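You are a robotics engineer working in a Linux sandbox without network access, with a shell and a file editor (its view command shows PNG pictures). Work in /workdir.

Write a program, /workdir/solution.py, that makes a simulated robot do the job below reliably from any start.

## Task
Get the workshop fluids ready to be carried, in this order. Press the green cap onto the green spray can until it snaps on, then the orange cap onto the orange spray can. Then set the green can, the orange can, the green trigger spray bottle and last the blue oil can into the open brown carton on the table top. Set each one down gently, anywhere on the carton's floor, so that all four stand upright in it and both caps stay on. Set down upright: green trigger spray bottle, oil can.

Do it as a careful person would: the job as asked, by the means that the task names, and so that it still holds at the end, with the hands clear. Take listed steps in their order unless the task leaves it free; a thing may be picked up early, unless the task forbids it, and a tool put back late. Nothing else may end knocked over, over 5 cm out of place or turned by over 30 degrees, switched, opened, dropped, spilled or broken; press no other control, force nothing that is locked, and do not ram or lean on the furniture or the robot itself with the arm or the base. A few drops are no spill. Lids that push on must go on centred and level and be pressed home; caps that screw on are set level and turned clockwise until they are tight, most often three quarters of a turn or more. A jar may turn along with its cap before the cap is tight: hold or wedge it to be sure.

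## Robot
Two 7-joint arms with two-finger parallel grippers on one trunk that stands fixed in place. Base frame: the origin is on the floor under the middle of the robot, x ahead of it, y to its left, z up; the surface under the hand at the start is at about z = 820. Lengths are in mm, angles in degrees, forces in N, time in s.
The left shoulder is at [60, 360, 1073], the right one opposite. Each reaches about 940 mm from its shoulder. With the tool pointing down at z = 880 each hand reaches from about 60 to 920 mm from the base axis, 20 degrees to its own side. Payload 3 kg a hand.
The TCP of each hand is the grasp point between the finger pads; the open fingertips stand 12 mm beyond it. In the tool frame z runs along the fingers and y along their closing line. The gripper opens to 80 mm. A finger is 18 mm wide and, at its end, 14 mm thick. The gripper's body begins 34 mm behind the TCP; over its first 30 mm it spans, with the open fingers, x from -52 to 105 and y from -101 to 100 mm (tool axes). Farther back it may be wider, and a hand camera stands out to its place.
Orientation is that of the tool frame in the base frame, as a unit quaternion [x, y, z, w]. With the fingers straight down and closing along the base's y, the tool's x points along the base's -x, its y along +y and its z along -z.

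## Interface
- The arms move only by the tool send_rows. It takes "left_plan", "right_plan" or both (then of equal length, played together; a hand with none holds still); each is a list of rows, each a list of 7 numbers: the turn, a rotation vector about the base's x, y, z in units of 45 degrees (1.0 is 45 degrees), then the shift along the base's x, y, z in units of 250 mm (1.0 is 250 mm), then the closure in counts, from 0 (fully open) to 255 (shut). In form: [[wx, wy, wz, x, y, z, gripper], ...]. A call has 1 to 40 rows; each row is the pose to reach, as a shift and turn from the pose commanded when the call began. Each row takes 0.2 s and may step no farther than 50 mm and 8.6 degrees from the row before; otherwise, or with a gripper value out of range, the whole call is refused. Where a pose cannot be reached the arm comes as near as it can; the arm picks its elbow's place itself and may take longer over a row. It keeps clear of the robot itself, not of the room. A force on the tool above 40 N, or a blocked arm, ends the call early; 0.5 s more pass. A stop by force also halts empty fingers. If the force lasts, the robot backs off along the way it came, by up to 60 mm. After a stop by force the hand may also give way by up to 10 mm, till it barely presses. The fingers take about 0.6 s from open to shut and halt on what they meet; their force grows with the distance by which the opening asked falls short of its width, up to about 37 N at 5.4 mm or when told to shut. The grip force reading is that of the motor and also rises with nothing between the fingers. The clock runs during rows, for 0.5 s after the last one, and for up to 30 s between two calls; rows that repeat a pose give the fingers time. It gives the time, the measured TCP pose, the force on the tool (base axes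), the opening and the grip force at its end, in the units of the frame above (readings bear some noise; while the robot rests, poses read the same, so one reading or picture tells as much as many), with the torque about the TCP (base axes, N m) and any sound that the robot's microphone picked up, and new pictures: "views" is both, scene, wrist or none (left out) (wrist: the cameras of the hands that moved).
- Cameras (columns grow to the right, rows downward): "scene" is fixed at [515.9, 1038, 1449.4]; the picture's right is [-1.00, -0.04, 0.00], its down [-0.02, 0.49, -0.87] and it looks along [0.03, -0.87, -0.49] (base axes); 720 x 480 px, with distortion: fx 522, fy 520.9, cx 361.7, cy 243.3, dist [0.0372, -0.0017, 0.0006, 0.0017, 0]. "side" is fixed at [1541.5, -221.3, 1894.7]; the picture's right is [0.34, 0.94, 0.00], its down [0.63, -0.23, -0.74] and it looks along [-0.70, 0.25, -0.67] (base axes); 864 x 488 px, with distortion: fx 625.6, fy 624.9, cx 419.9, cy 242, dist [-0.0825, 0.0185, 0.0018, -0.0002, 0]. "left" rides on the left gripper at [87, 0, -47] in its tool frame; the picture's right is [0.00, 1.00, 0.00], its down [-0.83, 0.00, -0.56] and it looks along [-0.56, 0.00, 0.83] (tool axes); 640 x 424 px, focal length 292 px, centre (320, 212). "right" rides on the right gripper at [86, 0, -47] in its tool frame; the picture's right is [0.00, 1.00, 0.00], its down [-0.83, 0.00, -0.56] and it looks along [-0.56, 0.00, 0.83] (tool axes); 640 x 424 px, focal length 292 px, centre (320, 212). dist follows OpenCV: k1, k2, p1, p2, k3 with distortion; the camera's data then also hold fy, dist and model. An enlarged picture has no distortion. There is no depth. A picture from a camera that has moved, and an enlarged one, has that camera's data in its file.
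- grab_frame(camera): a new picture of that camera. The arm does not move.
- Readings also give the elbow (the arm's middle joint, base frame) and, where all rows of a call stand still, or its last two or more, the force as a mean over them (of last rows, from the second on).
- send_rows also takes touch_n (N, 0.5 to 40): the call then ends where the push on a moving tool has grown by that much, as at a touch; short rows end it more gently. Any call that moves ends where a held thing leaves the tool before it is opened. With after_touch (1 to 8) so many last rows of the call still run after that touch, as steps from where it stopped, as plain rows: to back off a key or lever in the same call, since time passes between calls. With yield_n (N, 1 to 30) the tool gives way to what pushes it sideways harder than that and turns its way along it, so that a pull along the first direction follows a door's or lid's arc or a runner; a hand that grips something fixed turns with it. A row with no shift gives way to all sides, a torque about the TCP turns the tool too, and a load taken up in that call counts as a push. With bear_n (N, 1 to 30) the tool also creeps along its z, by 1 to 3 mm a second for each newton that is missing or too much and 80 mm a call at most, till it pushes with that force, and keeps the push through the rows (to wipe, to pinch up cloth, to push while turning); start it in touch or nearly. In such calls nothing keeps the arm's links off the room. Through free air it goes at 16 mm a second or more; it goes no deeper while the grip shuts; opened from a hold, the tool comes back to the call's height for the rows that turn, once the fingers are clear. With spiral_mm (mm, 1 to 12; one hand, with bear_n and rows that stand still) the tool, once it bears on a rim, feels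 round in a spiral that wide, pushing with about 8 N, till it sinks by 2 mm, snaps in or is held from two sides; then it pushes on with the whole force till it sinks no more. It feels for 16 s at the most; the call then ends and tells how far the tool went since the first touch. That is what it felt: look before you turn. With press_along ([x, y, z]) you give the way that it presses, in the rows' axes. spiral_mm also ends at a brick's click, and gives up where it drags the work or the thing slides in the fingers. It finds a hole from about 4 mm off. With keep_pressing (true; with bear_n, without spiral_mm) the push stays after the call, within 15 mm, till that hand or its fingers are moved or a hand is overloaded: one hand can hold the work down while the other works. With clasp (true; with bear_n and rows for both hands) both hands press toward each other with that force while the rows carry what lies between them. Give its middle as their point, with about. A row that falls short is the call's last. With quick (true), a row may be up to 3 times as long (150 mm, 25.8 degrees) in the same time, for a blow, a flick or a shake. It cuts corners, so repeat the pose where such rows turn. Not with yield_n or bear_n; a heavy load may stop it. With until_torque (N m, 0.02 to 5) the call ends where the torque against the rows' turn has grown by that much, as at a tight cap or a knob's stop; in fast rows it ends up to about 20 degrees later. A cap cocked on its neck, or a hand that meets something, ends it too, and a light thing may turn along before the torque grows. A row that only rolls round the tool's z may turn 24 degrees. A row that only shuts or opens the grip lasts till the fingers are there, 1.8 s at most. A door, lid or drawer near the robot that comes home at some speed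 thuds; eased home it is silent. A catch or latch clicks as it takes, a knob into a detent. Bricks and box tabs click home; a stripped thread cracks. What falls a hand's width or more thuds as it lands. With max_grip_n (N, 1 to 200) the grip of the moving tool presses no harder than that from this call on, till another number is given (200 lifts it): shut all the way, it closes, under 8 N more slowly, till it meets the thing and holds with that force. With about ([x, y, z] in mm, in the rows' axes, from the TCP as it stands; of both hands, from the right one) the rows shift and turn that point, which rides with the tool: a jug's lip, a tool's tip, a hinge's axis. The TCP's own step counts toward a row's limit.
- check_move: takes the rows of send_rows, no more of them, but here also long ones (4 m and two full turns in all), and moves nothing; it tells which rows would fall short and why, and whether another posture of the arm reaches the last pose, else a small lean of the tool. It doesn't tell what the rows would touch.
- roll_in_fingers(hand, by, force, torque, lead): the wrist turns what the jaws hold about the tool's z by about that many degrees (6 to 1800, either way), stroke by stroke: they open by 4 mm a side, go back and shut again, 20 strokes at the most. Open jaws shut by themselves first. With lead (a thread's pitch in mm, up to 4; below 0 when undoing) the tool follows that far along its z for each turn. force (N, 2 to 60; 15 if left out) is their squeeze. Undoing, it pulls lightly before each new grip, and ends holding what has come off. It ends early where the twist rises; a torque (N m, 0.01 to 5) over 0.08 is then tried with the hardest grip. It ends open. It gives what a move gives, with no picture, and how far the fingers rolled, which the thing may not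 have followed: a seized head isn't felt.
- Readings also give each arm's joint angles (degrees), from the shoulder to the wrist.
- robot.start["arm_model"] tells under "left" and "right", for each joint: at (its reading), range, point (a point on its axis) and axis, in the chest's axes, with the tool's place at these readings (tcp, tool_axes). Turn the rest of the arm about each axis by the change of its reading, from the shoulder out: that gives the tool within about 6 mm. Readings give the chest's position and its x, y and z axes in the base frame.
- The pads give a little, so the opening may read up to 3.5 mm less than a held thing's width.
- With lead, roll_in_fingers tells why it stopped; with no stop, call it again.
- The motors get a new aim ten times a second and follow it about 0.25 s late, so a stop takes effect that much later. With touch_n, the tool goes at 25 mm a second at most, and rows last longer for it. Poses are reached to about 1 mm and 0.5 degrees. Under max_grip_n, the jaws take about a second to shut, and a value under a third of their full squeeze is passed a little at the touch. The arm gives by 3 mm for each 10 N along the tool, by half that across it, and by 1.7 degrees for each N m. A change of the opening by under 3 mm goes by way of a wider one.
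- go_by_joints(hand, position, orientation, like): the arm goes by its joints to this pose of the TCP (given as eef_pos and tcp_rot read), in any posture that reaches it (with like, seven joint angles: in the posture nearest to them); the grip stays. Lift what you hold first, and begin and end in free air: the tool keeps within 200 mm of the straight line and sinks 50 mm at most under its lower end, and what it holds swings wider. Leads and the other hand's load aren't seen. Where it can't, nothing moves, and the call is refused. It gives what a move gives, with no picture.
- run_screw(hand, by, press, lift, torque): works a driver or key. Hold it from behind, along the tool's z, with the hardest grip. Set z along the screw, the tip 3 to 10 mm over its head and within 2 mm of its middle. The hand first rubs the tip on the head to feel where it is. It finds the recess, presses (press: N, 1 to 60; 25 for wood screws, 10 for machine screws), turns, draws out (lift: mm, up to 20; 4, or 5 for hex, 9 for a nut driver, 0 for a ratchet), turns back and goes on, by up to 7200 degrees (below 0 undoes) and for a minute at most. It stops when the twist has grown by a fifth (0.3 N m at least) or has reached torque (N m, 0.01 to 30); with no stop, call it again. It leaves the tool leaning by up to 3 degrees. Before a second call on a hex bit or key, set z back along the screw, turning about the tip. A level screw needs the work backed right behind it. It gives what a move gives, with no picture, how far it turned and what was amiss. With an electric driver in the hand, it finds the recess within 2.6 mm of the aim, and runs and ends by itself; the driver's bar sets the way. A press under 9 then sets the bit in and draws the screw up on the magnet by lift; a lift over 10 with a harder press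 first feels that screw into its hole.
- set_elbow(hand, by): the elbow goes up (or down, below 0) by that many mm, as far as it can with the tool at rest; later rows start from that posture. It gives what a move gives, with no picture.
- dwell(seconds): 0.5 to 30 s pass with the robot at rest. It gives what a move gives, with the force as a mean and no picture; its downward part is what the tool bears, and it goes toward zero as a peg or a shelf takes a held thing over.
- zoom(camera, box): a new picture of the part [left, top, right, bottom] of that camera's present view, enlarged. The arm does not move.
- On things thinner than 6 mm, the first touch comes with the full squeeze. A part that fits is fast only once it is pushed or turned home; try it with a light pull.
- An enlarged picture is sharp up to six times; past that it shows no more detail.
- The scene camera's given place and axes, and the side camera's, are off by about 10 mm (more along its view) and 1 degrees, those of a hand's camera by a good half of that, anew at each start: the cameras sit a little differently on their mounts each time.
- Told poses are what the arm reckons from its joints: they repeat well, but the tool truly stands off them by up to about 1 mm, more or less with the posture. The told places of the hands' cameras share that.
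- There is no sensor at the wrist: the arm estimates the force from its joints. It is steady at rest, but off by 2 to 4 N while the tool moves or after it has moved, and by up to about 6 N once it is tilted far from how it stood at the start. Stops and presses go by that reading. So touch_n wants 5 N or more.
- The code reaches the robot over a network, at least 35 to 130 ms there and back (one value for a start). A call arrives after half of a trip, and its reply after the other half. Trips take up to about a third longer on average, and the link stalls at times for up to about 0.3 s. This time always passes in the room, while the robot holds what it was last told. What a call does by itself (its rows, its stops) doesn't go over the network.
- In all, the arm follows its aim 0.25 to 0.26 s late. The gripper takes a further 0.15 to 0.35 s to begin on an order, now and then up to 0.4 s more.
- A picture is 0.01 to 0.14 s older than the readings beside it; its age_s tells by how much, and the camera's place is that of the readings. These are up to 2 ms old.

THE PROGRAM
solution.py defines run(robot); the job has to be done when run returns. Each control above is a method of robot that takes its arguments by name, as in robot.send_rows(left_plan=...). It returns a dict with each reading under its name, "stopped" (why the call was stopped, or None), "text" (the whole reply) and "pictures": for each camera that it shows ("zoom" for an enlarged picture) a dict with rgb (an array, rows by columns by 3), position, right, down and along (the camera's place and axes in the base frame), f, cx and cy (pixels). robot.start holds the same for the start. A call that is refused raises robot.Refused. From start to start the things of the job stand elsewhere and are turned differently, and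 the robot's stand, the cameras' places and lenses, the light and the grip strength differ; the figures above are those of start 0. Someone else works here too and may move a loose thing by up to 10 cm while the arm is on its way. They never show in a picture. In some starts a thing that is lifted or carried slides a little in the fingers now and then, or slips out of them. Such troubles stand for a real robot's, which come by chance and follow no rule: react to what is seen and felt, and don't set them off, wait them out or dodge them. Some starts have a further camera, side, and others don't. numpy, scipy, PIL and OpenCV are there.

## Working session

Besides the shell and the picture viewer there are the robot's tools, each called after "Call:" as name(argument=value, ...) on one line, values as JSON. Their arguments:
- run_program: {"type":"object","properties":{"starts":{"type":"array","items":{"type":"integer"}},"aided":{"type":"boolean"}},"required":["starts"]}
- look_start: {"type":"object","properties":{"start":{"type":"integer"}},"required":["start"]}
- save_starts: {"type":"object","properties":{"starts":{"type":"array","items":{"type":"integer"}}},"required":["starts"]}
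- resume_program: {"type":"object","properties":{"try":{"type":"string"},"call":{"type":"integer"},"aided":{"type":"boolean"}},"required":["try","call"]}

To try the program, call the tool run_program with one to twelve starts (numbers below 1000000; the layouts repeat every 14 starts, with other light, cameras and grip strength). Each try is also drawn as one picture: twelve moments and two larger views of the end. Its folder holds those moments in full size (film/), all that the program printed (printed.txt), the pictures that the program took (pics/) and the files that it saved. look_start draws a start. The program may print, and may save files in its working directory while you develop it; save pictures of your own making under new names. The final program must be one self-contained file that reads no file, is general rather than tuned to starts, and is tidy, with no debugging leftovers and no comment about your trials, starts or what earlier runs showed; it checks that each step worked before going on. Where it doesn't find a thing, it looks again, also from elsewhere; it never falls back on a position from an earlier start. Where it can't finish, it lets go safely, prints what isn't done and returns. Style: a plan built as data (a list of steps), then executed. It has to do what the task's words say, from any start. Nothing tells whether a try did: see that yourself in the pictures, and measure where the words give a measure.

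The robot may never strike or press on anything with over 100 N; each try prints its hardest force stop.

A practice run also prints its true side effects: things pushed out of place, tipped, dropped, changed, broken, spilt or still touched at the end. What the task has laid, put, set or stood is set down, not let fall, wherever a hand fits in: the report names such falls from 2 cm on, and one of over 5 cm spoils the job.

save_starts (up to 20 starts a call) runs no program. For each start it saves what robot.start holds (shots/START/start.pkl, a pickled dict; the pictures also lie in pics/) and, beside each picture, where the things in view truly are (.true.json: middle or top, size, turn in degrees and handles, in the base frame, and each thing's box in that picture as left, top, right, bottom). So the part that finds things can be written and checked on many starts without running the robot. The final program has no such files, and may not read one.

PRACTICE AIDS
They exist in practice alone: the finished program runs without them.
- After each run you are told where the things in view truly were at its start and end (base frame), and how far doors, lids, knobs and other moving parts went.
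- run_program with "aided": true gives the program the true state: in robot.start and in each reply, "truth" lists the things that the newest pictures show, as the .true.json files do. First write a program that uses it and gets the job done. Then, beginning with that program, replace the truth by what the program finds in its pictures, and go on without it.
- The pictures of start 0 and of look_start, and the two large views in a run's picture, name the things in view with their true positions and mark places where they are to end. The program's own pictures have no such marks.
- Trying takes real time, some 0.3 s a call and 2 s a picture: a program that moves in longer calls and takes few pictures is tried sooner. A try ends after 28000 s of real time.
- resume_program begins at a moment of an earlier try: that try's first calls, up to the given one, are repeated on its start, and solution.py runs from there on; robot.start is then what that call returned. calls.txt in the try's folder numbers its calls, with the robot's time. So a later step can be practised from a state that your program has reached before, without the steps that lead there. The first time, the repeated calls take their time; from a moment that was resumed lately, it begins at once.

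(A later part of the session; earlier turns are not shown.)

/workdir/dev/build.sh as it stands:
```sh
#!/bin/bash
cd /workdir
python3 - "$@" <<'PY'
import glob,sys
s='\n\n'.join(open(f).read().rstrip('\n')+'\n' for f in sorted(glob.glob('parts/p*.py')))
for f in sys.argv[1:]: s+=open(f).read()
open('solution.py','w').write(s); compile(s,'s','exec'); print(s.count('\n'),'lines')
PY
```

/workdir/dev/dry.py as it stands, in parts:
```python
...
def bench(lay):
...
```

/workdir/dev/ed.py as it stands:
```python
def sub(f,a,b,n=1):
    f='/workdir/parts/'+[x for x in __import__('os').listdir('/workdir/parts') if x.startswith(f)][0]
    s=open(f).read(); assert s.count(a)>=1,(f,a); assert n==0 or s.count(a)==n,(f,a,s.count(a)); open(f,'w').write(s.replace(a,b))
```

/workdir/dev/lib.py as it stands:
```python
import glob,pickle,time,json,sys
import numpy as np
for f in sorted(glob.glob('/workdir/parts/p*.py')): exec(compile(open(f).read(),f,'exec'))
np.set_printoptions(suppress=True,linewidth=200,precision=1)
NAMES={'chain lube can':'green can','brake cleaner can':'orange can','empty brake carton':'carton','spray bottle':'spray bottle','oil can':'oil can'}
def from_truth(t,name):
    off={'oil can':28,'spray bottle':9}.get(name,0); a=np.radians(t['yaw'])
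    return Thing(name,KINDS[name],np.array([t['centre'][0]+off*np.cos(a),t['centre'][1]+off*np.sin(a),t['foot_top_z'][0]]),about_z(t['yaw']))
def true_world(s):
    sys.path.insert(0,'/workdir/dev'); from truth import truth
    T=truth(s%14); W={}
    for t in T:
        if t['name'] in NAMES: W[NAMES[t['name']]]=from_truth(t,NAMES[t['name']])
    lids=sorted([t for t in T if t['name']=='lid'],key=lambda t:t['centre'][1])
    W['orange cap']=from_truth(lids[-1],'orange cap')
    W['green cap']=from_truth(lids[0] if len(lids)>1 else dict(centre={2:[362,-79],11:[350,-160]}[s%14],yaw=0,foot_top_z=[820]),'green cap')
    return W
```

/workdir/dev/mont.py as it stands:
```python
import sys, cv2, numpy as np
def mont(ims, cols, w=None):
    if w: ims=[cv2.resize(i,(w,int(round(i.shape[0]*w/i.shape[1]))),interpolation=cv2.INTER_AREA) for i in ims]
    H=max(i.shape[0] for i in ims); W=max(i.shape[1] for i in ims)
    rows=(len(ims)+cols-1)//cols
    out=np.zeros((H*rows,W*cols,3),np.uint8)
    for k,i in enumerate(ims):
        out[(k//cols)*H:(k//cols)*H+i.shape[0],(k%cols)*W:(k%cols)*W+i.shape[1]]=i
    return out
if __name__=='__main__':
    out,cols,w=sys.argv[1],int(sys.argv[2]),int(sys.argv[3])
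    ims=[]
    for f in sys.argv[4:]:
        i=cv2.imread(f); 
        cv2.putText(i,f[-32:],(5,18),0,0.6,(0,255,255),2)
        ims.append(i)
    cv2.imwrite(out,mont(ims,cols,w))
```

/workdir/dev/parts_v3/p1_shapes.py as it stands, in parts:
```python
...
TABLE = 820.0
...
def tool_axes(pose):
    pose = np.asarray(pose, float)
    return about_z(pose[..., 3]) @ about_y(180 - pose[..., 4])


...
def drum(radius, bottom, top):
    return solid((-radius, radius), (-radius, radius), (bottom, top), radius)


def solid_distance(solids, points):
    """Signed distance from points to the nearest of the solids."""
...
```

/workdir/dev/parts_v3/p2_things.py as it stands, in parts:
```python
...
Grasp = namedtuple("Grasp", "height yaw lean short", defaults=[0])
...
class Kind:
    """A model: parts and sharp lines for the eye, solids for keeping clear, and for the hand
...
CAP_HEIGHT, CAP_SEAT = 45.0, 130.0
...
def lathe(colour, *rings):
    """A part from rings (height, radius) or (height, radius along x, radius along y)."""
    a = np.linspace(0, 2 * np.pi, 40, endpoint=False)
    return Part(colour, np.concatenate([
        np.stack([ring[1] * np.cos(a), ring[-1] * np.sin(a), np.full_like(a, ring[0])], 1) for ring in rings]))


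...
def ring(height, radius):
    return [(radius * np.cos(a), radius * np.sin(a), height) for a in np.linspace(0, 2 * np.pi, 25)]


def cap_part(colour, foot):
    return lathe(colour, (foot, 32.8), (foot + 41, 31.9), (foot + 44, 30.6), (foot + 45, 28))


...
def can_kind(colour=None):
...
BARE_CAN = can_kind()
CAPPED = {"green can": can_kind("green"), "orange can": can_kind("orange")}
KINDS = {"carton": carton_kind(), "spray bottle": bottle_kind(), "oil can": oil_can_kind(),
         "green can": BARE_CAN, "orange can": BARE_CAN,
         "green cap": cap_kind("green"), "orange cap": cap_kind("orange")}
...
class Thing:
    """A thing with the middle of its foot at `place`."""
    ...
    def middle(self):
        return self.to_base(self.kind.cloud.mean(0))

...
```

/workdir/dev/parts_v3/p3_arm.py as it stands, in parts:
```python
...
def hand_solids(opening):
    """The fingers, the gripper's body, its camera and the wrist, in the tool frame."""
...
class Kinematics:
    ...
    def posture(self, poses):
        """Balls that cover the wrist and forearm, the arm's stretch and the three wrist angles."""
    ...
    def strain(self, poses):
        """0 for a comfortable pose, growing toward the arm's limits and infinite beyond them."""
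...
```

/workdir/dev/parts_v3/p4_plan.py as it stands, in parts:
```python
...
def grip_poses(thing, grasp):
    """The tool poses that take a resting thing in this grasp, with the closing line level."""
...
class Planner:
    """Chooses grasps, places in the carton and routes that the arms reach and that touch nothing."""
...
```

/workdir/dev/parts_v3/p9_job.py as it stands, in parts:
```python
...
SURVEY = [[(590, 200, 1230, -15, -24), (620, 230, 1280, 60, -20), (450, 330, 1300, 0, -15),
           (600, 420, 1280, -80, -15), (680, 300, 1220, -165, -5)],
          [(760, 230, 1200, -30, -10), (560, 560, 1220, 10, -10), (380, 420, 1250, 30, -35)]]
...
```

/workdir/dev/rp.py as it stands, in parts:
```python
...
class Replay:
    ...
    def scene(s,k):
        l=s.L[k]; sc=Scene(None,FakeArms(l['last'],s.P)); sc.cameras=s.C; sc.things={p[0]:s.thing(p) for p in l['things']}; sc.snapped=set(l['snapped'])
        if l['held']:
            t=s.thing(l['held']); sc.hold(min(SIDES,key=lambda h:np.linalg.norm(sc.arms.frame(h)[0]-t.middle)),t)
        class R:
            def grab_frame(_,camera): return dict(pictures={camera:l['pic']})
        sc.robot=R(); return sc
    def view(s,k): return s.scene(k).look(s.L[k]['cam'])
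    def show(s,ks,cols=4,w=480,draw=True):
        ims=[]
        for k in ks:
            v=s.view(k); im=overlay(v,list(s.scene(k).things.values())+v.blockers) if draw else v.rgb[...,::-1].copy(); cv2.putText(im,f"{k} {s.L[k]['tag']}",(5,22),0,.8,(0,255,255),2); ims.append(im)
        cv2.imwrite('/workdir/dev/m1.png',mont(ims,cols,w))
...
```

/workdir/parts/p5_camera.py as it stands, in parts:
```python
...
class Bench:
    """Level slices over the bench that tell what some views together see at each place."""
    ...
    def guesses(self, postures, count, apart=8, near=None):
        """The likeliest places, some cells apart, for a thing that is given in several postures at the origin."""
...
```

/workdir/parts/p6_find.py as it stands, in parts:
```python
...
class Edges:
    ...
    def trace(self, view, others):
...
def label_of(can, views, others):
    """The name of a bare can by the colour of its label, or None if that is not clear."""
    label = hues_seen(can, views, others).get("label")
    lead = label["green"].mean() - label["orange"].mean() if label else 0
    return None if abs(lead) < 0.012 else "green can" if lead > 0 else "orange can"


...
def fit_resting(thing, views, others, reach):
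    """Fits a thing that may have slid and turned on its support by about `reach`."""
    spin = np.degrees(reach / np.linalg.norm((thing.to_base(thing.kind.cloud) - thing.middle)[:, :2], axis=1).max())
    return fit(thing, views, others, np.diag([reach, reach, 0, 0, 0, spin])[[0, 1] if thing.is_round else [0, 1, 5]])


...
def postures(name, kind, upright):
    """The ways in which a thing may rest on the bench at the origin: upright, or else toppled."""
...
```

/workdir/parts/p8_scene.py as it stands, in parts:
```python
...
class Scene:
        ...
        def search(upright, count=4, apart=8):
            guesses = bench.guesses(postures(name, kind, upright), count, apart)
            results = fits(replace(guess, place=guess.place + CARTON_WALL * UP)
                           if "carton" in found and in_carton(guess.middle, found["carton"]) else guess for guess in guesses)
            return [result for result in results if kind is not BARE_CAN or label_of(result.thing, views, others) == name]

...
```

```bash
cd /workdir; cat dev/rp.py; cat dev/exp.py; cat dev/exps.txt; ls runs/023_start98 runs/023_start98/film
```

```text
exec(open('/workdir/dev/data.py').read())
class FakeArms(Arms):
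    def __init__(s,r,P): s.reading=r; s.planner=P
class Replay:
    def __init__(s,run):
        D=pickle.load(open(glob.glob('/workdir/runs/'+run)[0]+'/log.pkl','rb')); s.L=D['log']; s.C={h:Camera(*x) for h,x in D['cams'].items()}; s.P=Planner(D['start'])
    def thing(s,p): return Thing(p[0],CAPPED[p[0]] if p[1] else KINDS[p[0]],p[2],p[3])
    def scene(s,k):
        l=s.L[k]; sc=Scene(None,FakeArms(l['last'],s.P)); sc.cameras=s.C; sc.things={p[0]:s.thing(p) for p in l['things']}; sc.snapped=set(l['snapped'])
        if l['held']:
            t=s.thing(l['held']); sc.hold(min(SIDES,key=lambda h:np.linalg.norm(sc.arms.frame(h)[0]-t.middle)),t)
        class R:
            def grab_frame(_,camera): return dict(pictures={camera:l['pic']})
        sc.robot=R(); return sc
    def view(s,k): return s.scene(k).look(s.L[k]['cam'])
    def show(s,ks,cols=4,w=480,draw=True):
        ims=[]
        for k in ks:
            v=s.view(k); im=overlay(v,list(s.scene(k).things.values())+v.blockers) if draw else v.rgb[...,::-1].copy(); cv2.putText(im,f"{k} {s.L[k]['tag']}",(5,22),0,.8,(0,255,255),2); ims.append(im)
        cv2.imwrite('/workdir/dev/m1.png',mont(ims,cols,w))
if __name__=='__main__' and len(sys.argv)>2: Replay(sys.argv[1]).show([int(a) for a in sys.argv[2:]])


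import os
EXP = eval(open('/workdir/dev/exps.txt').read()).get(int(os.getcwd().split('start')[-1]), [])
_execute, _go, _survey, _take = Job.execute, Job.go, Job.survey, Job.take
def go(self, hand, goal):
    load = self.scene.load if hand == self.scene.holder else None
    for e in EXP:
        if e[0] == 'drop' and load and load.name == e[1]:
            EXP.remove(e)
            start = self.arms.pose(hand)
            poses = sampled([start] + self.planner.route(hand, start, goal, load, obstacles(self.scene.others())), 30, 7)[1:]
            n = max(int(len(poses) * e[2]), 1)
            if n > 6: self.arms.send({hand: self.arms.rows(hand, poses[:n - 4])}); poses, n = poses[n - 4:], 4
            rows = self.arms.rows(hand, poses[:n + 3])
            for r in rows[n - 1:]: r[6] = 0
            print('exp: drop', load.name, poses[n - 1].round())
            self.arms.send({hand: rows}); self.arms.grip(hand, SHUT); self.arms.grip(hand, SHUT)
    _go(self, hand, goal)
def topple(job, name, steps):
    for grasp, tilt in steps:
        sc = job.scene; t = sc.things[name]; pts = obstacles(sc.others(name)); best = None
        for hand in SIDES:
            for pick in job.planner.reaches(hand, grasp, grip_poses(t, grasp), pts, CARRY)[:1]:
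                load = t.seen_from(pick.pose[:3], tool_axes(pick.pose))
                for b in job.planner.bare_places:
                    if np.linalg.norm((pts - b)[:, :2], axis=1).min() < 130: continue
                    for o in job.planner.reaches(hand, grasp, np.array([pose_over(load, b, y, tilt) for y in YAW_STEPS]), pts, HOVER)[:1]:
                        th = carried_to(load, o.pose); c = pick.cost + o.cost + np.linalg.norm(th.middle - t.middle) / 200
                        if min(np.linalg.norm(th.middle[:2] - q[:2]) for q in job.planner.bare_places) > 40: continue
                        if tilt == 90 and len(steps) > 1 and not any(job.planner.reaches(h, steps[1][0], grip_poses(th, steps[1][0]), pts, CARRY) for h in SIDES): continue
                        if not best or c < best[0]: best = c, pick, o, b
        if not best: print('exp: cannot topple'); return
        _, pick, o, b = best
        job.take(t, pick); job.approach(o, raised(o.pose, HOVER)); job.let_go(job.set_down(b, o.pose[3], tilt)); print('exp: toppled', name, tilt, b)
    raise Trouble('exp')
def take(self, planned, pick):
    for e in list(EXP):
        if e[0] == 'before' and e[1] == planned.name:
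            EXP.remove(e)
            if e[2] == 'lay': topple(self, e[1], [(e[3], 95 if 'bottle' in e[1] else 90)])
            if e[2] == 'flip': topple(self, e[1], [(Grasp(31, None, 32), 90), (Grasp(14, None, -148), 180)])
            if e[2] == 'shift':
                t = self.scene.things[e[3]]; d = np.array([*e[4], 0.])
                self.scene.things[e[3]] = replace(t, place=t.place + d); print('exp: shift', e[3])
                return self.work()
    _take(self, planned, pick)
_clear = Planner.clearing_picks
def clear(self, thing, others):
    o = _clear(self, thing, others)
    for e in list(EXP):
        if e[0] == 'prefer' and e[1] == thing.name and any(map(e[2], o)):
            EXP.remove(e); o = list(filter(e[2], o))
    if o: print('exp: clearing', thing.name, o[0].hand, tuple(o[0].grasp))
    return o
Job.go, Job.take, Planner.clearing_picks = go, take, clear
{1010:[('drop','spray bottle',0.25)],
 1011:[('drop','spray bottle',0.4)],
 1012:[('drop','oil can',0.85)],
 1013:[('drop','spray bottle',0.3),('drop','oil can',0.8)],
}
runs/023_start98:
calls.txt
film
film.png
log.pkl
pics
printed.txt
solution.py
trace.txt

runs/023_start98/film:
00_0s.png
01_31s.png
02_55s.png
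03_72s.png
04_89s.png
05_115s.png
06_139s.png
07_233s.png
08_278s.png
09_351s.png
10_447s.png
11_524s.png
```

```bash
cd /workdir; cat > dev/t34.py <<'EOF'
import glob,re,collections
rows=[]
for d in sorted(glob.glob('/workdir/runs/0*_start*')):
    n=int(d.split('/')[-1][:3]); s=int(d.split('start')[-1])
    if n<12: continue
    try: T=open(d+'/trace.txt').read().split('\n')
    except: continue
    g=None; last=None; ev=[]
    for l in T:
        m=re.match(r'([\d.]+) ([lr]) \[(.*?)\] F\[(.*?)\] w([\d.]+)(.*)',l)
        if m:
            p=eval(m[3]); w=float(m[5])
            if w<72 and g is None: g=(p,w,float(m[1])); last=None
            elif w<72 and 'force on the tool changed' in m[6] and last is None: last=(p,w)
            elif w>=72 and g is not None:
                if last:
                    z=g[0][2]; kind='cap' if z<880 and g[1]>60 else 'can' if g[1]>60 else 'bottle' if g[1]>20 else 'oil'
                    ev.append((kind,round(last[0][2]-z-(130 if kind=='cap' else 3),1),round(g[0][4]),round(last[1]-g[1],1)))
                g=None
        elif 'nothing in its' in l and g is not None:
            z=g[0][2]; kind='cap' if z<880 and g[1]>60 else 'can' if g[1]>60 else 'bottle' if g[1]>20 else 'oil'
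            ev.append((kind,'SLIP',round(g[0][4]))); g=None
    odd=[e for e in ev if e[1]=='SLIP' or abs(e[1])>3]
    if odd and s<1000: print(n,s,odd)
EOF
python3 dev/t34.py
```

```text
12 28 [('cap', 23.3, 0, -0.5), ('oil', 5.3, 30, -0.3)]
12 33 [('cap', 22.7, -28, -0.4), ('oil', 5.0, 30, -0.4)]
13 39 [('oil', 3.5, -30, -0.3)]
13 40 [('cap', 22.8, 0, -0.7)]
13 45 [('can', -282.0, -10, 0.0)]
14 45 [('cap', 'SLIP', 0), ('oil', -3.4, 30, 0.0)]
19 56 [('cap', 'SLIP', -34), ('cap', 'SLIP', 0), ('oil', 'SLIP', 30)]
19 57 [('oil', 3.8, -30, -0.3)]
19 60 [('cap', 'SLIP', 15), ('bottle', 26.8, 15, -0.2)]
19 62 [('cap', 14.2, -28, -0.4), ('bottle', 'SLIP', 0), ('oil', 4.7, -30, 0.0)]
21 65 [('cap', 27.2, 28, -1.6)]
21 66 [('oil', 6.5, 30, -0.6)]
21 67 [('cap', -130.1, 15, 0.0), ('cap', -129.9, 15, 0.0)]
21 71 [('bottle', 'SLIP', 0), ('oil', 'SLIP', -30)]
21 72 [('bottle', 'SLIP', 0)]
22 76 [('oil', 3.3, 21, -0.2)]
22 82 [('cap', 'SLIP', 28), ('oil', 3.3, -30, -0.4)]
23 94 [('bottle', 'SLIP', 0)]
23 96 [('cap', 25.1, 28, -1.5), ('cap', 'SLIP', 0), ('cap', 24.0, 0, -0.3)]
23 98 [('can', 'SLIP', 34)]
```

```bash
cd /workdir; cat > dev/t35.py <<'EOF'
import glob,re,collections,sys
for d in sorted(glob.glob('/workdir/runs/'+sys.argv[1]),key=lambda d:int(d.split('start')[-1])%14):
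    s=int(d.split('start')[-1])
    T=open(d+'/trace.txt').read().split('\n')
    g=None; ev=[]
    for l in T:
        m=re.match(r'([\d.]+) ([lr]) \[(.*?)\] F\[(.*?)\] w([\d.]+)(.*)',l)
        if m:
            p=eval(m[3]); w=float(m[5])
            if w<72 and g is None:
                g=p; kind='cap' if p[2]<880 and w>60 else 'can' if w>60 else 'bot' if w>20 else 'oil'
                ev.append(f'{kind}{m[2]}{p[4]:.0f}')
            elif w>=72: g=None
    print(s%14,s,' '.join(ev))
EOF
python3 dev/t35.py '02[23]*'; cat dev/dry.py; cat dev/t27.py
```

```text
0 98 capr0 capl-34 canr34
0 84 capr0 capl-34 canr34 canl15 botl-30 oill21
1 85 capr0 capl-28 canr0 canl0 botl0 oilr21
2 86 capr0 capl28 canr0 canl-0 botl-0 oill21
3 87 capr15 capl-0 canr28 canl15 botl0 oilr21
4 88 capr15 capl-34 canr28 canl15 botl0 oilr21
5 89 capr0 capl-28 canr28 canl28 botl-30 oill21
5 75 capr0 capl-28 canr28 canl28 botr15 oill21
6 76 capr-15 capl-28 canr-0 canl-0 botl-0 oill21
6 90 capr-15 capl-28 canr-0 canl0 botl-0 oill21
7 91 capr-0 capl-40 canr28 canl15 botl-0 oilr21
7 77 capr-0 capl-40 canr28 canl15 botl0 oilr21
8 78 capr-28 capl28 canr0 canl-0 botl-0 oilr-21
8 92 capr-28 capl28 canr0 canl-0 botl0 oilr-21
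9 79 capr28 capl-15 canr28 canl15 botl-30 oill21
9 93 capr28 capl-15 canr28 canl15 botl-30 oill21
10 94 capr-0 capl-28 canr0 canl0 botl-0
10 80 capr0 capl-28 canr0 canl0 botl0 oilr21
11 81 capr0 capl28 canr-0 canl15 botr-0 oilr21
11 95 capr-0 capl28 canr0 canl15 botr-0 oilr21
12 82 capr28 capr28 capl0 canr28 canl34 canr15 botr-0 oilr-30
12 96 capr28 capl-0 capl0 canr28 canl34 botr15 oilr21
13 83 capr-15 capl15 canr28 canl28 botl12 oilr21
13 97 capr-15 capl15 canr28 canl15 botl12 oilr21
exec(open('/workdir/dev/lib.py').read())
import builtins
class DArms:
    def __init__(s): s.p={h:mirrored(SURVEY[0][-1],h) for h in SIDES}; s.closure=dict.fromkeys(SIDES,0); s.w=dict.fromkeys(SIDES,80); s.want=0
    def pose(s,h): return s.p[h].copy()
    def frame(s,h): return s.p[h][:3].copy(),tool_axes(s.p[h])
    def width(s,h): return s.w[h]
    def follow(s,h,w,speed=0): s.p[h]=np.array(w[-1],float)
    def settle(s,h,p): s.p[h]=np.array(p,float)
    def glide(s,g,*a): s.p.update({h:np.array(p,float) for h,p in g.items()})
    def feel_down(s,h,p,f):
        if f==8: s.p[h]=np.array(p,float); return False
        s.p[h]=raised(p,15 if s.job.pressing else 25); return True
    def grip(s,h,c): s.closure[h]=c; s.w[h]=s.want if c else 80; return s.w[h]
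    def heard(s,x): return True
class DScene(Scene):
    def look(s,h): pass
    def confirm(s,*a,**k): pass
    def refit_load(s,v): return True
    def release(s): s.holder,s.load=None,None
class Dry(Job):
    def __init__(s,W,st,bare):
        s.planner=Planner(st); s.arms=DArms(); s.arms.job=s; s.scene=DScene(None,s.arms); s.scene.things=dict(W); s.aim=None; s.bare=bare; s.moves=[]; s.pressing=False
    def survey(s):
        s.park(); s.arms.p={h:mirrored(SURVEY[0][-1],h) for h in SIDES}
        pts=obstacles(s.scene.others())
        s.planner.bare_places=[b for b in s.bare if not in_carton(b,s.scene.things['carton']) and np.linalg.norm((pts-b)[:,:2],axis=1).min()>80]
    def take(s,t,pick):
        s.arms.want=CAP_HEIGHT if by_its_ends(t.seen_from(pick.pose[:3],tool_axes(pick.pose))) else t.kind.width; s.pressing=t.name in CANS; Job.take(s,t,pick)
    def set_aside(s): s.pressing=False; s.moves.append(s.scene.load.name); Job.set_aside(s)
def bench(lay):
    import os
    f=f'/workdir/dev/cache/dry{lay}.pkl'
    if not os.path.exists(f):
        exec(open('/workdir/dev/rp.py').read().split("if __name__")[0].replace("exec(open('/workdir/dev/data.py').read())",""),globals())
        run=[r for r in sorted(glob.glob('/workdir/runs/021_*')+glob.glob('/workdir/runs/019_*')) if int(r.split('start')[-1])%14==lay and 'not done' not in open(r+'/trace.txt').read()][0]
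        R=Replay(run.split('/')[-1]); n=len(R.L); B=Bench([R.view(k) for k in range(n-12,n)]); D=pickle.load(open(run+'/log.pkl','rb'))
        pickle.dump((B.bare_places(),R.L[12]['things'],D['start']),open(f,'wb'))
    bare,th,st=pickle.load(open(f,'rb'))
    return {p[0]:Thing(p[0],KINDS[p[0]],p[2],p[3]) for p in th},st,bare
def gap(a,b): return solid_distance(b.kind.solids,b.to_local(a.to_base(a.kind.cloud))).min()
def go_dry(W,st,bare):
    out=[]; globals()['print']=lambda *a:out.append(' '.join(map(str,a))); J=Dry(W,st,bare)
    try: J.execute(PLAN)
    finally: globals()['print']=builtins.print
    return J,[o for o in out if not o.startswith('done')]
exec(open('/workdir/dev/dry.py').read())
rng=np.random.default_rng(int(sys.argv[1])); t0=time.time(); n=bad=0
while time.time()-t0<float(sys.argv[2]):
    lay=int(rng.integers(14)); W,st,bare=bench(lay); xmin=min(t.place[0] for t in W.values())
    for name in rng.permutation(list(W)):
        for _ in range(30):
            a=W[name]; t=replace(a,place=a.place+np.r_[rng.uniform(-1,1,2)*(25 if name=='carton' else 55),0],axes=about_z(a.yaw+(rng.uniform(-10,10) if name=='carton' else rng.uniform(0,360))))
            if t.place[0]>xmin-15 and all(gap(t,o)>20 and not(o.name=='carton' and in_carton(t.place,o)) for o in W.values() if o.name!=name): W[name]=t; break
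    J,out=go_dry(W,st,bare); n+=1; fail=any('not done' in o for o in out); bad+=fail
    if out:
        print(n,lay,'FAIL' if fail else 'ok',[o[9:60] for o in out if 'not done' not in o][:3],J.moves,flush=True)
        if fail: pickle.dump((lay,[(t.name,t.place,t.axes) for t in W.values()]),open(f'/workdir/dev/cache/fail_{sys.argv[1]}_{n}.pkl','wb'))
print(n,'runs',bad,'failed')
```

```bash
cd /workdir/dev; export OPENBLAS_NUM_THREADS=1; cat lib.py data.py | head -80; cat > t36.py <<'EOF'
exec(open('/workdir/dev/rp.py').read().split("if __name__")[0])
R=Replay('023_start98'); V=[R.view(k) for k in range(24,36)]; sc=R.scene(35); B=Bench(V)
others=sc.others('green can')
for g in B.guesses(postures('green can',BARE_CAN,False),12,8):
    r=fit_resting(g,V,others,10); print(g.middle.round(),round(g.yaw),round(g.tilt),round(r.merit,2),r.size,label_of(r.thing,V,others))
R.show([25,27,31,33,35,37],3,640,False)
EOF
python3 t36.py
```

```text
import glob,pickle,time,json,sys
import numpy as np
for f in sorted(glob.glob('/workdir/parts/p*.py')): exec(compile(open(f).read(),f,'exec'))
np.set_printoptions(suppress=True,linewidth=200,precision=1)
NAMES={'chain lube can':'green can','brake cleaner can':'orange can','empty brake carton':'carton','spray bottle':'spray bottle','oil can':'oil can'}
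def from_truth(t,name):
    off={'oil can':28,'spray bottle':9}.get(name,0); a=np.radians(t['yaw'])
    return Thing(name,KINDS[name],np.array([t['centre'][0]+off*np.cos(a),t['centre'][1]+off*np.sin(a),t['foot_top_z'][0]]),about_z(t['yaw']))
def true_world(s):
    sys.path.insert(0,'/workdir/dev'); from truth import truth
    T=truth(s%14); W={}
    for t in T:
        if t['name'] in NAMES: W[NAMES[t['name']]]=from_truth(t,NAMES[t['name']])
    lids=sorted([t for t in T if t['name']=='lid'],key=lambda t:t['centre'][1])
    W['orange cap']=from_truth(lids[-1],'orange cap')
    W['green cap']=from_truth(lids[0] if len(lids)>1 else dict(centre={2:[362,-79],11:[350,-160]}[s%14],yaw=0,foot_top_z=[820]),'green cap')
    return W
exec(open('/workdir/dev/lib.py').read())
from mont import mont
import os
RUNS=sorted(glob.glob('/workdir/runs/00[89]_start*'),key=lambda r:int(r.split('start')[-1]))
def load(run):
    return pickle.load(open(run+'/log.pkl','rb'))
def view_of(l,cam):
    h=l['cam']; r=l['last']
    v=View(l['pic'],cam[h],[finger_model(r[h+'_grip_width'],(np.array(r[h+'_eef_pos']),Rotation.from_quat(r[h+'_tcp_rot']).as_matrix()))]); v.fingers=v.blockers[0]; return v
def world_of(l,first=None):
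    W={}
    for n,t in (l['true'] if first is None else {**first['true'],**l['true']}).items():
        th=from_truth(t,n)
        if n in l['capped']: th.kind=CAPPED[n]
        W[n]=th
    for n in l['capped']: W.pop(n.replace('can','cap'),None)
    return W
def survey_of(L): return [l for l in L if l['tag'][0]=='S']
def mounts(run):
    f=run.replace('/runs/','/dev/cache/')+'.pkl'; os.makedirs('/workdir/dev/cache',exist_ok=True)
    if not os.path.exists(f):
        import cal0; L=survey_of(load(run))
        pickle.dump({h:cal0.calibrate([cal0.View(l['pic']) for l in L if l['cam']==h],False,zs=0.5) for h in SIDES},open(f,'wb'))
    return pickle.load(open(f,'rb'))
def ids(v,things,step=2):
    px=np.stack(np.meshgrid(np.arange(0,640,step),np.arange(0,424,step)),-1).reshape(-1,2)*1.0
    return v.first_hits(px,things)[0].reshape(-1,len(range(0,640,step)))
def overlay(v,things):
    I=ids(v,things,1); im=v.rgb[...,::-1].copy()
    e=(I!=np.roll(I,1,0))|(I!=np.roll(I,1,1)); im[e]=(255,0,255); return im

def cams(run,L):
    M=mounts(run); C={h:Camera(M[h][:6]) for h in SIDES}
    for h in SIDES:
        c=np.concatenate([view_of(l,C).shades[::6,::6,1:].reshape(-1,2) for l in survey_of(L) if l['cam']==h])
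        c=c[c[:,0]-c[:,1]>0.3]; m=np.median(c,0)
        for _ in range(8): m=c[np.linalg.norm(c-m,axis=1)<0.07].mean(0)
        C[h].bench=m
    return C
def crop(v,t,others,size=380,pad=1.25,hue=None):
    P=v.project(t.to_base(np.concatenate([p.points for p in t.kind.parts]))); lo=np.maximum(P.min(0),0); hi=np.minimum(P.max(0),v.size); c=(lo+hi)/2; s=size/(max((hi-lo).max(),20)*pad)
    A=np.array([[s,0,size/2-s*c[0]],[0,s,size/2-s*c[1]]])
    src=v.rgb[...,::-1] if hue is None else np.uint8(v.hues[hue]*255)[...,None].repeat(3,2)
    im=cv2.warpAffine(np.ascontiguousarray(src),A,(size,size),flags=cv2.INTER_CUBIC)
    for k,p in enumerate(t.kind.parts):
        pts,n=silhouette(v,p,t)
        if len(pts):
            q=v.project(pts); ok=v.first_hits(q-0.6*n,[t,v.fingers]+others)[0]==k
            for a in q[ok]: cv2.circle(im,tuple(np.int32((A@np.r_[a,1]).round())),1,(255,0,255),-1)
    return im

def cams(run,L):
    f=run.replace('/runs/','/dev/cache/')+'.cam'
    if not os.path.exists(f):
        C={h:Camera() for h in SIDES}
        for h in SIDES: calibrate(C[h],[view_of(l,C) for l in survey_of(L) if l['cam']==h])
        pickle.dump({h:(c.mount,c.bench) for h,c in C.items()},open(f,'wb'))
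    return {h:Camera(*x) for h,x in pickle.load(open(f,'rb')).items()}
[1040.  400.  853.] 84 90 0.22 264 None
[1045.  380.  853.] -84 90 0.22 262 None
[995. 400. 853.] 96 90 0.25 299 None
[1035.  -25.  853.] 180 90 0.12 257 None
[895. 460. 908.] 0 180 0.2 357 None
[710. 595. 853.] 0 90 0.19 277 orange can
[625. 185. 853.] 168 90 0.09 394 None
[1000.  380.  853.] -84 90 0.2 290 None
[1030.  -70.  853.] 180 90 0.14 284 None
[640. 175. 853.] -12 90 0.1 533 green can
[885. -25. 853.] 0 90 0.12 398 None
[820. 600. 853.] 180 90 0.29 334 None
```

View /workdir/dev/m1.png

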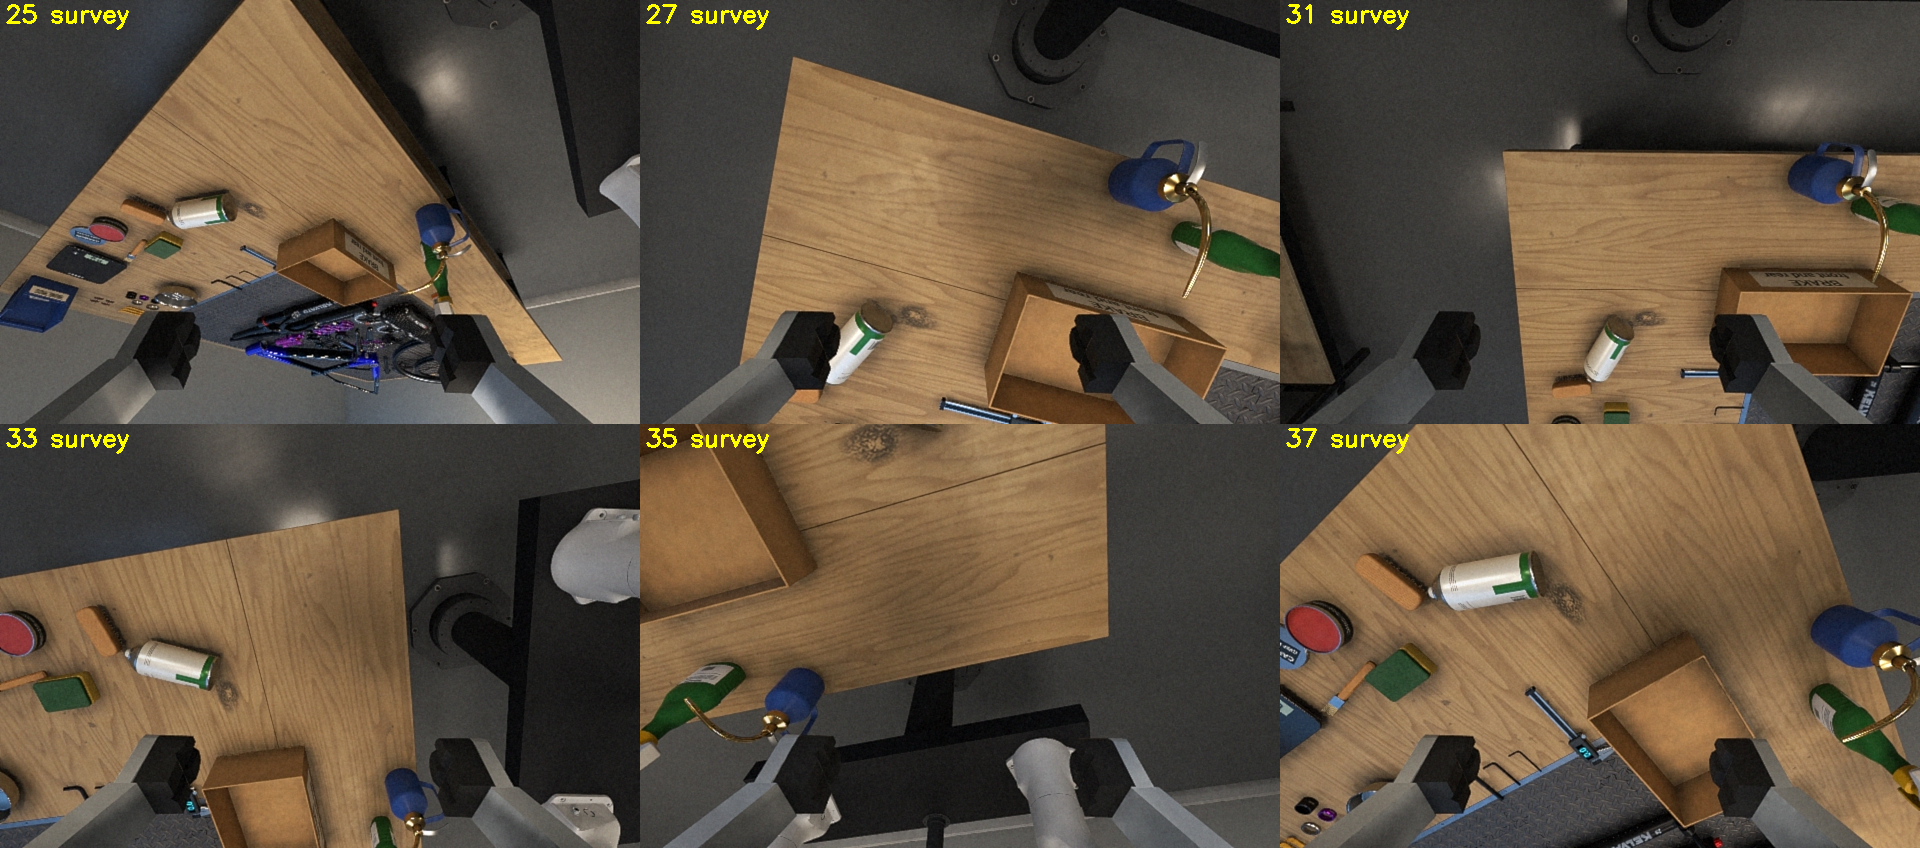

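```bash
cd /workdir/dev; export OPENBLAS_NUM_THREADS=1; cat ed.py; cat > t36.py <<'EOF'
exec(open('/workdir/dev/rp.py').read().split("if __name__")[0])
R=Replay('023_start98'); V=[R.view(k) for k in range(24,36)]; sc=R.scene(35); B=Bench(V)
others=sc.others('green can')
import copy
def variant(flanks,grey):
    k=can_kind()
    if flanks: k.lines=list(k.lines)+[[(0,y,1),(0,y,126)] for y in (-35,35)]
    if grey: k.parts[0].hue='grey'
    return k
for fl,gr in ((1,0),(0,1),(1,1)):
    K=variant(fl,gr); print(fl,gr)
    for g in B.guesses(postures('green can',K,False),4,8):
        r=fit_resting(g,V,others,10); print(g.middle.round(),round(g.yaw),round(g.tilt),round(r.merit,2),r.size,label_of(r.thing,V,others))
EOF
python3 t36.py; cat t32.py
```

```text
def sub(f,a,b,n=1):
    f='/workdir/parts/'+[x for x in __import__('os').listdir('/workdir/parts') if x.startswith(f)][0]
    s=open(f).read(); assert s.count(a)>=1,(f,a); assert n==0 or s.count(a)==n,(f,a,s.count(a)); open(f,'w').write(s.replace(a,b))
1 0
[ 890. -310.  853.] -24 90 0.65 381 green can
[ 870. -300.  853.] 156 90 0.54 492 green can
[995. 405. 853.] 180 90 0.24 282 None
[885. 395. 853.] 84 90 0.28 350 None
0 1
[1045.  380.  853.] -84 90 0.22 262 None
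[1045.  400.  853.] 84 90 0.22 263 None
[1045.  525.  853.] -84 90 0.24 316 None
[475.  80. 853.] -12 90 0.13 610 None
1 1
[ 890. -310.  853.] 156 90 0.47 466 green can
[ 905. -315.  853.] -24 90 0.65 382 green can
[1025.  485.  853.] 0 90 0.28 242 None
[1025.  415.  853.] 0 90 0.29 220 None
exec(open('/workdir/dev/rp.py').read().split("if __name__")[0])
runs=[r.split('/')[-1] for r in sorted(glob.glob('/workdir/runs/02[12]_*'))]
def spoil(rgb,p,rng):
    im=np.float32(rgb)*np.float32([p[0],1,p[1]])*p[2]
    if p[3]>.3: im=cv2.GaussianBlur(im,(0,0),p[3])
    return np.uint8(np.clip(im+rng.normal(0,p[4],im.shape),0,255))
def case(seed):
    rng=np.random.default_rng(seed); run=runs[rng.integers(len(runs))]; R=Replay(run)
    ps={h:(np.exp(rng.uniform(-.12,.12)),np.exp(rng.uniform(-.15,.15)),np.exp(rng.uniform(-.4,.25)),rng.uniform(0,1.1),rng.uniform(0,6)) for h in SIDES}
    for l in R.L: l['pic']=dict(l['pic'],rgb=spoil(l['pic']['rgb'],ps[l['cam']],rng)) if l is not None else None
    R.C={h:Camera() for h in SIDES}; V=[R.view(k) for k in range(12)]
    for c in R.C.values(): calibrate(c,[v for v in V if v.camera is c])
    return R,V,run,ps
if __name__=='__main__':
  t0=time.time(); seed=int(sys.argv[1])
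  while time.time()-t0<float(sys.argv[2]):
    R,V,run,ps=case(seed); sc=R.scene(0); miss=sc.locate(Bench(V)); ref=R.scene(12).things
    err={n:round(float(np.linalg.norm(t.place-ref[n].place))) for n,t in sc.things.items()}
    low=[]
    for k,l in enumerate(R.L):
        if l['tag'] not in('take','let_go','cap','pack'): continue
        s=R.scene(k); v=R.view(k); p=s.arms.frame(l['cam'])[0]
        t=s.things['carton'] if l['tag']=='pack' else min(s.others('carton'),key=lambda t:np.linalg.norm((t.middle-p)[:2]))
        r=fit_resting(t,[v],s.others(t.name),10)
        if r.size>45 and r.merit<CONFIRMED: low.append((k,l['tag'],t.name,round(float(r.merit),2)))
        if s.load and l['cam']==s.holder and (m:=fit_held(s.held(),v,s.others(),s.arms.frame(s.holder)).merit)<.35: low.append((k,'held',s.load.name,round(float(m),2)))
    bad={n:e for n,e in err.items() if e>5}
    print(seed,run[4:],*((miss,bad,low,[np.round(p,2).tolist() for p in ps.values()]) if miss or bad or low else ('ok',)),flush=True); seed+=1
```

```bash
cd /workdir/dev; export OPENBLAS_NUM_THREADS=1; cp -r ../parts parts_v4; grep -l "can\[[^]]*\]y[-0-9]*t90" ../runs/*/trace.txt; grep -H "exp: \(drop\|toppled\) \(green\|orange\) can" ../runs/*/trace.txt | cut -c1-150
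python3 - <<'EOF'
from ed import sub
sub('p2','''    body, across = lathe("label", (0.5, 32.7), (126, 32.7)), [(85, 90, 7), (110, 90, 7)]
    if colour:
        return Kind([body, lathe("metal", (126, 32.1), (130, 31.8)), cap_part(colour, CAP_SEAT)],
                    [drum(33, 0, 176)], [], 66,''','''    body, across = lathe("label", (0.5, 32.7), (126, 32.7)), [(85, 90, 7), (110, 90, 7)]
    flanks = [[(0, y, 1), (0, y, 126)] for y in (-35, 35)]
    if colour:
        return Kind([body, lathe("metal", (126, 32.1), (130, 31.8)), cap_part(colour, CAP_SEAT)],
                    [drum(33, 0, 176)], flanks, 66,''')
sub('p2','[ring(1, 32.5), ring(127, 32), ring(149, 16.5)],','[ring(1, 32.5), ring(127, 32), ring(149, 16.5), *flanks],')
sub('p5','            if z > TABLE:\n                image','            if z > TABLE and abs(weight) > 1e-6:\n                image')
sub('p2','''    grasps = [Grasp(206, yaw, side * lean) for yaw, side in ((0, -1), (180, 1)) for lean in (0, -12, 15, 30, 42)]
''','''    grasps = [Grasp(height, yaw, side * lean) for yaw, side in ((0, -1), (180, 1))
              for height, lean in ((197, 0), (200, -12), (200, 15), (201, 30), (203, 42))]
''')
EOF
cat > t37.py <<'EOF'
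exec(open('/workdir/dev/lib.py').read())
K=KINDS['spray bottle']; t=Thing('b',K,np.zeros(3),np.eye(3))
pts=np.concatenate([np.concatenate([a+(b-a)*s for s in np.linspace(0,1,12) for a,b in [(p.points,np.roll(p.points,k,0)) for k in (1,2,3)]]) for p in K.parts])
for g in K.grasps:
    p=grip_poses(t,g)[0]; S=hand_solids(23.8); L=(pts-p[:3])@tool_axes(p)
    col=L[(pts[:,2]<=181.01)&(np.abs(pts[:,0])<20)]
    print(g,solid_distance(S[:5],L).min().round(1),solid_distance(S[5:],col).min().round(1))
EOF
python3 t37.py
```

```text
../runs/015_start1001/trace.txt
../runs/015_start1002/trace.txt
../runs/016_start1004/trace.txt
../runs/018_start1007/trace.txt
../runs/015_start1001/trace.txt:## exp: toppled green can 90 [ 850. -430.  820.]
../runs/015_start1002/trace.txt:## exp: drop orange can [ 552.  195. 1089.  -22.    0.]
../runs/016_start1004/trace.txt:## exp: toppled green can 90 [ 700. -380.  820.]
../runs/018_start1007/trace.txt:## exp: toppled green can 90 [ 900. -430.  820.]
../runs/018_start1008/trace.txt:## exp: drop green can [ 841.  -13. 1101.   30.   34.]
Grasp(height=197, yaw=0, lean=0, short=0) 8.1 4.0
Grasp(height=200, yaw=0, lean=12, short=0) 5.2 5.2
Grasp(height=200, yaw=0, lean=-15, short=0) 7.5 4.8
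Grasp(height=201, yaw=0, lean=-30, short=0) 5.2 4.6
Grasp(height=203, yaw=0, lean=-42, short=0) 4.7 6.4
Grasp(height=197, yaw=180, lean=0, short=0) 8.1 4.0
Grasp(height=200, yaw=180, lean=-12, short=0) 5.2 5.2
Grasp(height=200, yaw=180, lean=15, short=0) 7.5 4.8
Grasp(height=201, yaw=180, lean=30, short=0) 5.2 4.6
Grasp(height=203, yaw=180, lean=42, short=0) 4.7 6.4
```

```bash
cd /workdir/dev; export OPENBLAS_NUM_THREADS=1; cat > t38.py <<'EOF'
exec(open('/workdir/dev/rp.py').read().split("if __name__")[0])
import re
for run in ('015_start1001','015_start1002','016_start1004','018_start1007'):
    T=open(f'/workdir/runs/{run}/trace.txt').read().split('\n')
    for i,l in enumerate(T):
        m=re.search(r'(green can|orange can)(\[[^]]*\])y[-0-9]*t90',l)
        if m and l.startswith('locate'):
            k=int(T[i-1].split()[1]); R=Replay(run); V=[R.view(j) for j in range(k-11,k+1)]; sc=R.scene(k); B=Bench(V); name=m[1]; others=sc.others(name)
            K=CAPPED[name] if name in sc.snapped else BARE_CAN
            print(run,m[0],name in sc.snapped)
            for g in B.guesses(postures(name,K,False),4,8):
                r=fit_resting(g,V,others,10); print('  ',g.middle.round(),round(g.yaw),round(g.tilt),round(r.merit,2),r.size)
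            break
EOF
python3 t38.py; (python3 t32.py 500 200 > o1.txt &  python3 t32.py 600 200 > o2.txt; wait); cat o1.txt o2.txt | cut -c1-200
```

```text
015_start1001 green can[850, -429, 853]y95t90 True
   [ 765. -430.  853.] 180 90 0.58 616
   [ 790. -430.  853.] 0 90 0.18 519
   [ 720. -430.  853.] 180 90 0.09 650
   [930. -55. 853.] 84 90 0.01 391
015_start1002 orange can[584, 200, 853]y86t90 True
   [590. 300. 853.] 84 90 0.66 746
   [585. 270. 853.] -96 90 0.2 730
   [580. 420. 853.] -84 90 0.19 708
   [920. 435. 853.] 180 90 0.0 396
016_start1004 green can[700, -385, 853]y85t90 True
   [ 600. -385.  853.] 180 90 0.59 729
   [ 635. -385.  853.] 0 90 0.16 727
   [ 955. -285.  853.] 180 90 0.18 413
   [930. 480. 853.] 0 90 0.0 423
018_start1007 green can[898, -425, 854]y106t90 True
   [ 800. -425.  853.] 180 90 0.59 563
   [ 840. -425.  853.] 0 90 0.17 465
   [ 845. -425.  853.] 180 90 0.23 471
   [ 725. -365.  853.] -72 90 0.2 693
500 start78 ok
501 start84 [] {} [(25, 'pack', 'carton', 0.42), (36, 'let_go', 'spray bottle', 0.41)] [[1.03, 0.98, 0.96, 0.95, 5.96], [0.9, 1.1, 0.74, 0.8, 2.76]]
502 start68 ok
503 start69 ok
504 start84 ok
505 start82 ok
506 start77 ok
507 start80 ok
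508 start75 ok
509 start86 ok
510 start69 ok
511 start81 ok
512 start71 ok
513 start86 ok
514 start84 [] {} [(36, 'let_go', 'spray bottle', 0.02)] [[1.08, 0.9, 0.87, 0.86, 5.13], [1.06, 0.9, 0.96, 0.71, 4.51]]
515 start66 ok
516 start68 ok
517 start77 ok
518 start69 ok
600 start70 ok
601 start70 ok
602 start67 ok
603 start64 ok
604 start67 [] {} [(57, 'pack', 'carton', 0.41)] [[0.89, 0.86, 0.79, 0.98, 1.84], [1.12, 1.0, 1.28, 1.02, 4.39]]
605 start68 ok
606 start79 [] {} [(30, 'pack', 'carton', 0.41)] [[1.06, 0.87, 0.89, 0.11, 0.27], [0.96, 1.06, 0.75, 0.92, 3.26]]
607 start86 ok
608 start71 ok
609 start84 [] {} [(36, 'let_go', 'spray bottle', 0.03)] [[0.92, 1.03, 0.91, 0.9, 0.02], [0.98, 1.01, 0.79, 0.99, 4.43]]
610 start74 ok
611 start83 ok
612 start79 ok
613 start71 ok
614 start80 ok
615 start83 ok
616 start72 ok
617 start78 ok
618 start67 ok
```

```bash
cd /workdir/dev; export OPENBLAS_NUM_THREADS=1; cat > t39.py <<'EOF'
exec(open('/workdir/dev/dry.py').read())
W,st,bare=bench(0); P=Planner(st)
for p in SURVEY[0]+SURVEY[1]+[(730,230,1200,-30,0),(720,230,1200,-30,-5),(740,230,1200,-30,0)]:
    print(p,P.arms['left'].strain(np.array(p,float)),P.arms['left'].posture(np.array(p,float))[1:])
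EOF
python3 t39.py
```

```text
(590, 200, 1230, -15, -24) 0.1266899821166667 (np.float64(675.7586429410246), np.float64(0.6965136687194231), np.float64(118.04491077275333), np.float64(1.708370937764272))
(620, 230, 1280, 60, -20) 0.002949887243721696 (np.float64(657.6613098515236), np.float64(18.682192306144586), np.float64(102.76019169488656), np.float64(68.90117019817994))
(450, 330, 1300, 0, -15) 0.0 (np.float64(575.8126182629866), np.float64(1.0512683404876566), np.float64(111.12097890689878), np.float64(4.04155359453595))
(600, 420, 1280, -80, -15) 0.0 (np.float64(617.6103943546519), np.float64(14.831162806727749), np.float64(94.03843775265824), np.float64(-81.33233270992255))
(680, 300, 1220, -165, -5) 0.0 (np.float64(623.3489601484164), np.float64(1.8244756048921147), np.float64(79.88587677446012), np.float64(-158.6758030702958))
(760, 230, 1200, -30, -10) inf (np.float64(744.2342924770032), np.float64(3.4641280388090903), np.float64(114.9601322524438), np.float64(-19.591330371954903))
(560, 560, 1220, 10, -10) 0.0 (np.float64(609.2434357451231), np.float64(1.9139433185613015), np.float64(95.62782065909472), np.float64(-11.058988970051153))
(380, 420, 1250, 30, -35) 0.0 (np.float64(538.8602038917533), np.float64(8.943323319722673), np.float64(121.9536873445308), np.float64(15.712375301093246))
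(730, 230, 1200, -30, 0) 0.21182672957802956 (np.float64(682.0165284097127), np.float64(8.537736462515939e-07), np.float64(90.32735491580262), np.float64(-19.02238520724113))
(720, 230, 1200, -30, -5) 0.39023927420960486 (np.float64(691.8089045868435), np.float64(1.586194171688295), np.float64(97.60952739077355), np.float64(-18.493933326927696))
(740, 230, 1200, -30, 0) 0.36478660530572954 (np.float64(690.5952618668854), np.float64(0.0), np.float64(91.99079888913035), np.float64(-19.179952850490963))
```

```bash
cd /workdir/dev; python3 - <<'EOF'
from ed import sub
sub('p9','(760, 230, 1200, -30, -10)','(720, 230, 1200, -30, -5)')
EOF
./build.sh dev/spy.py
```

```text
1796 lines
```

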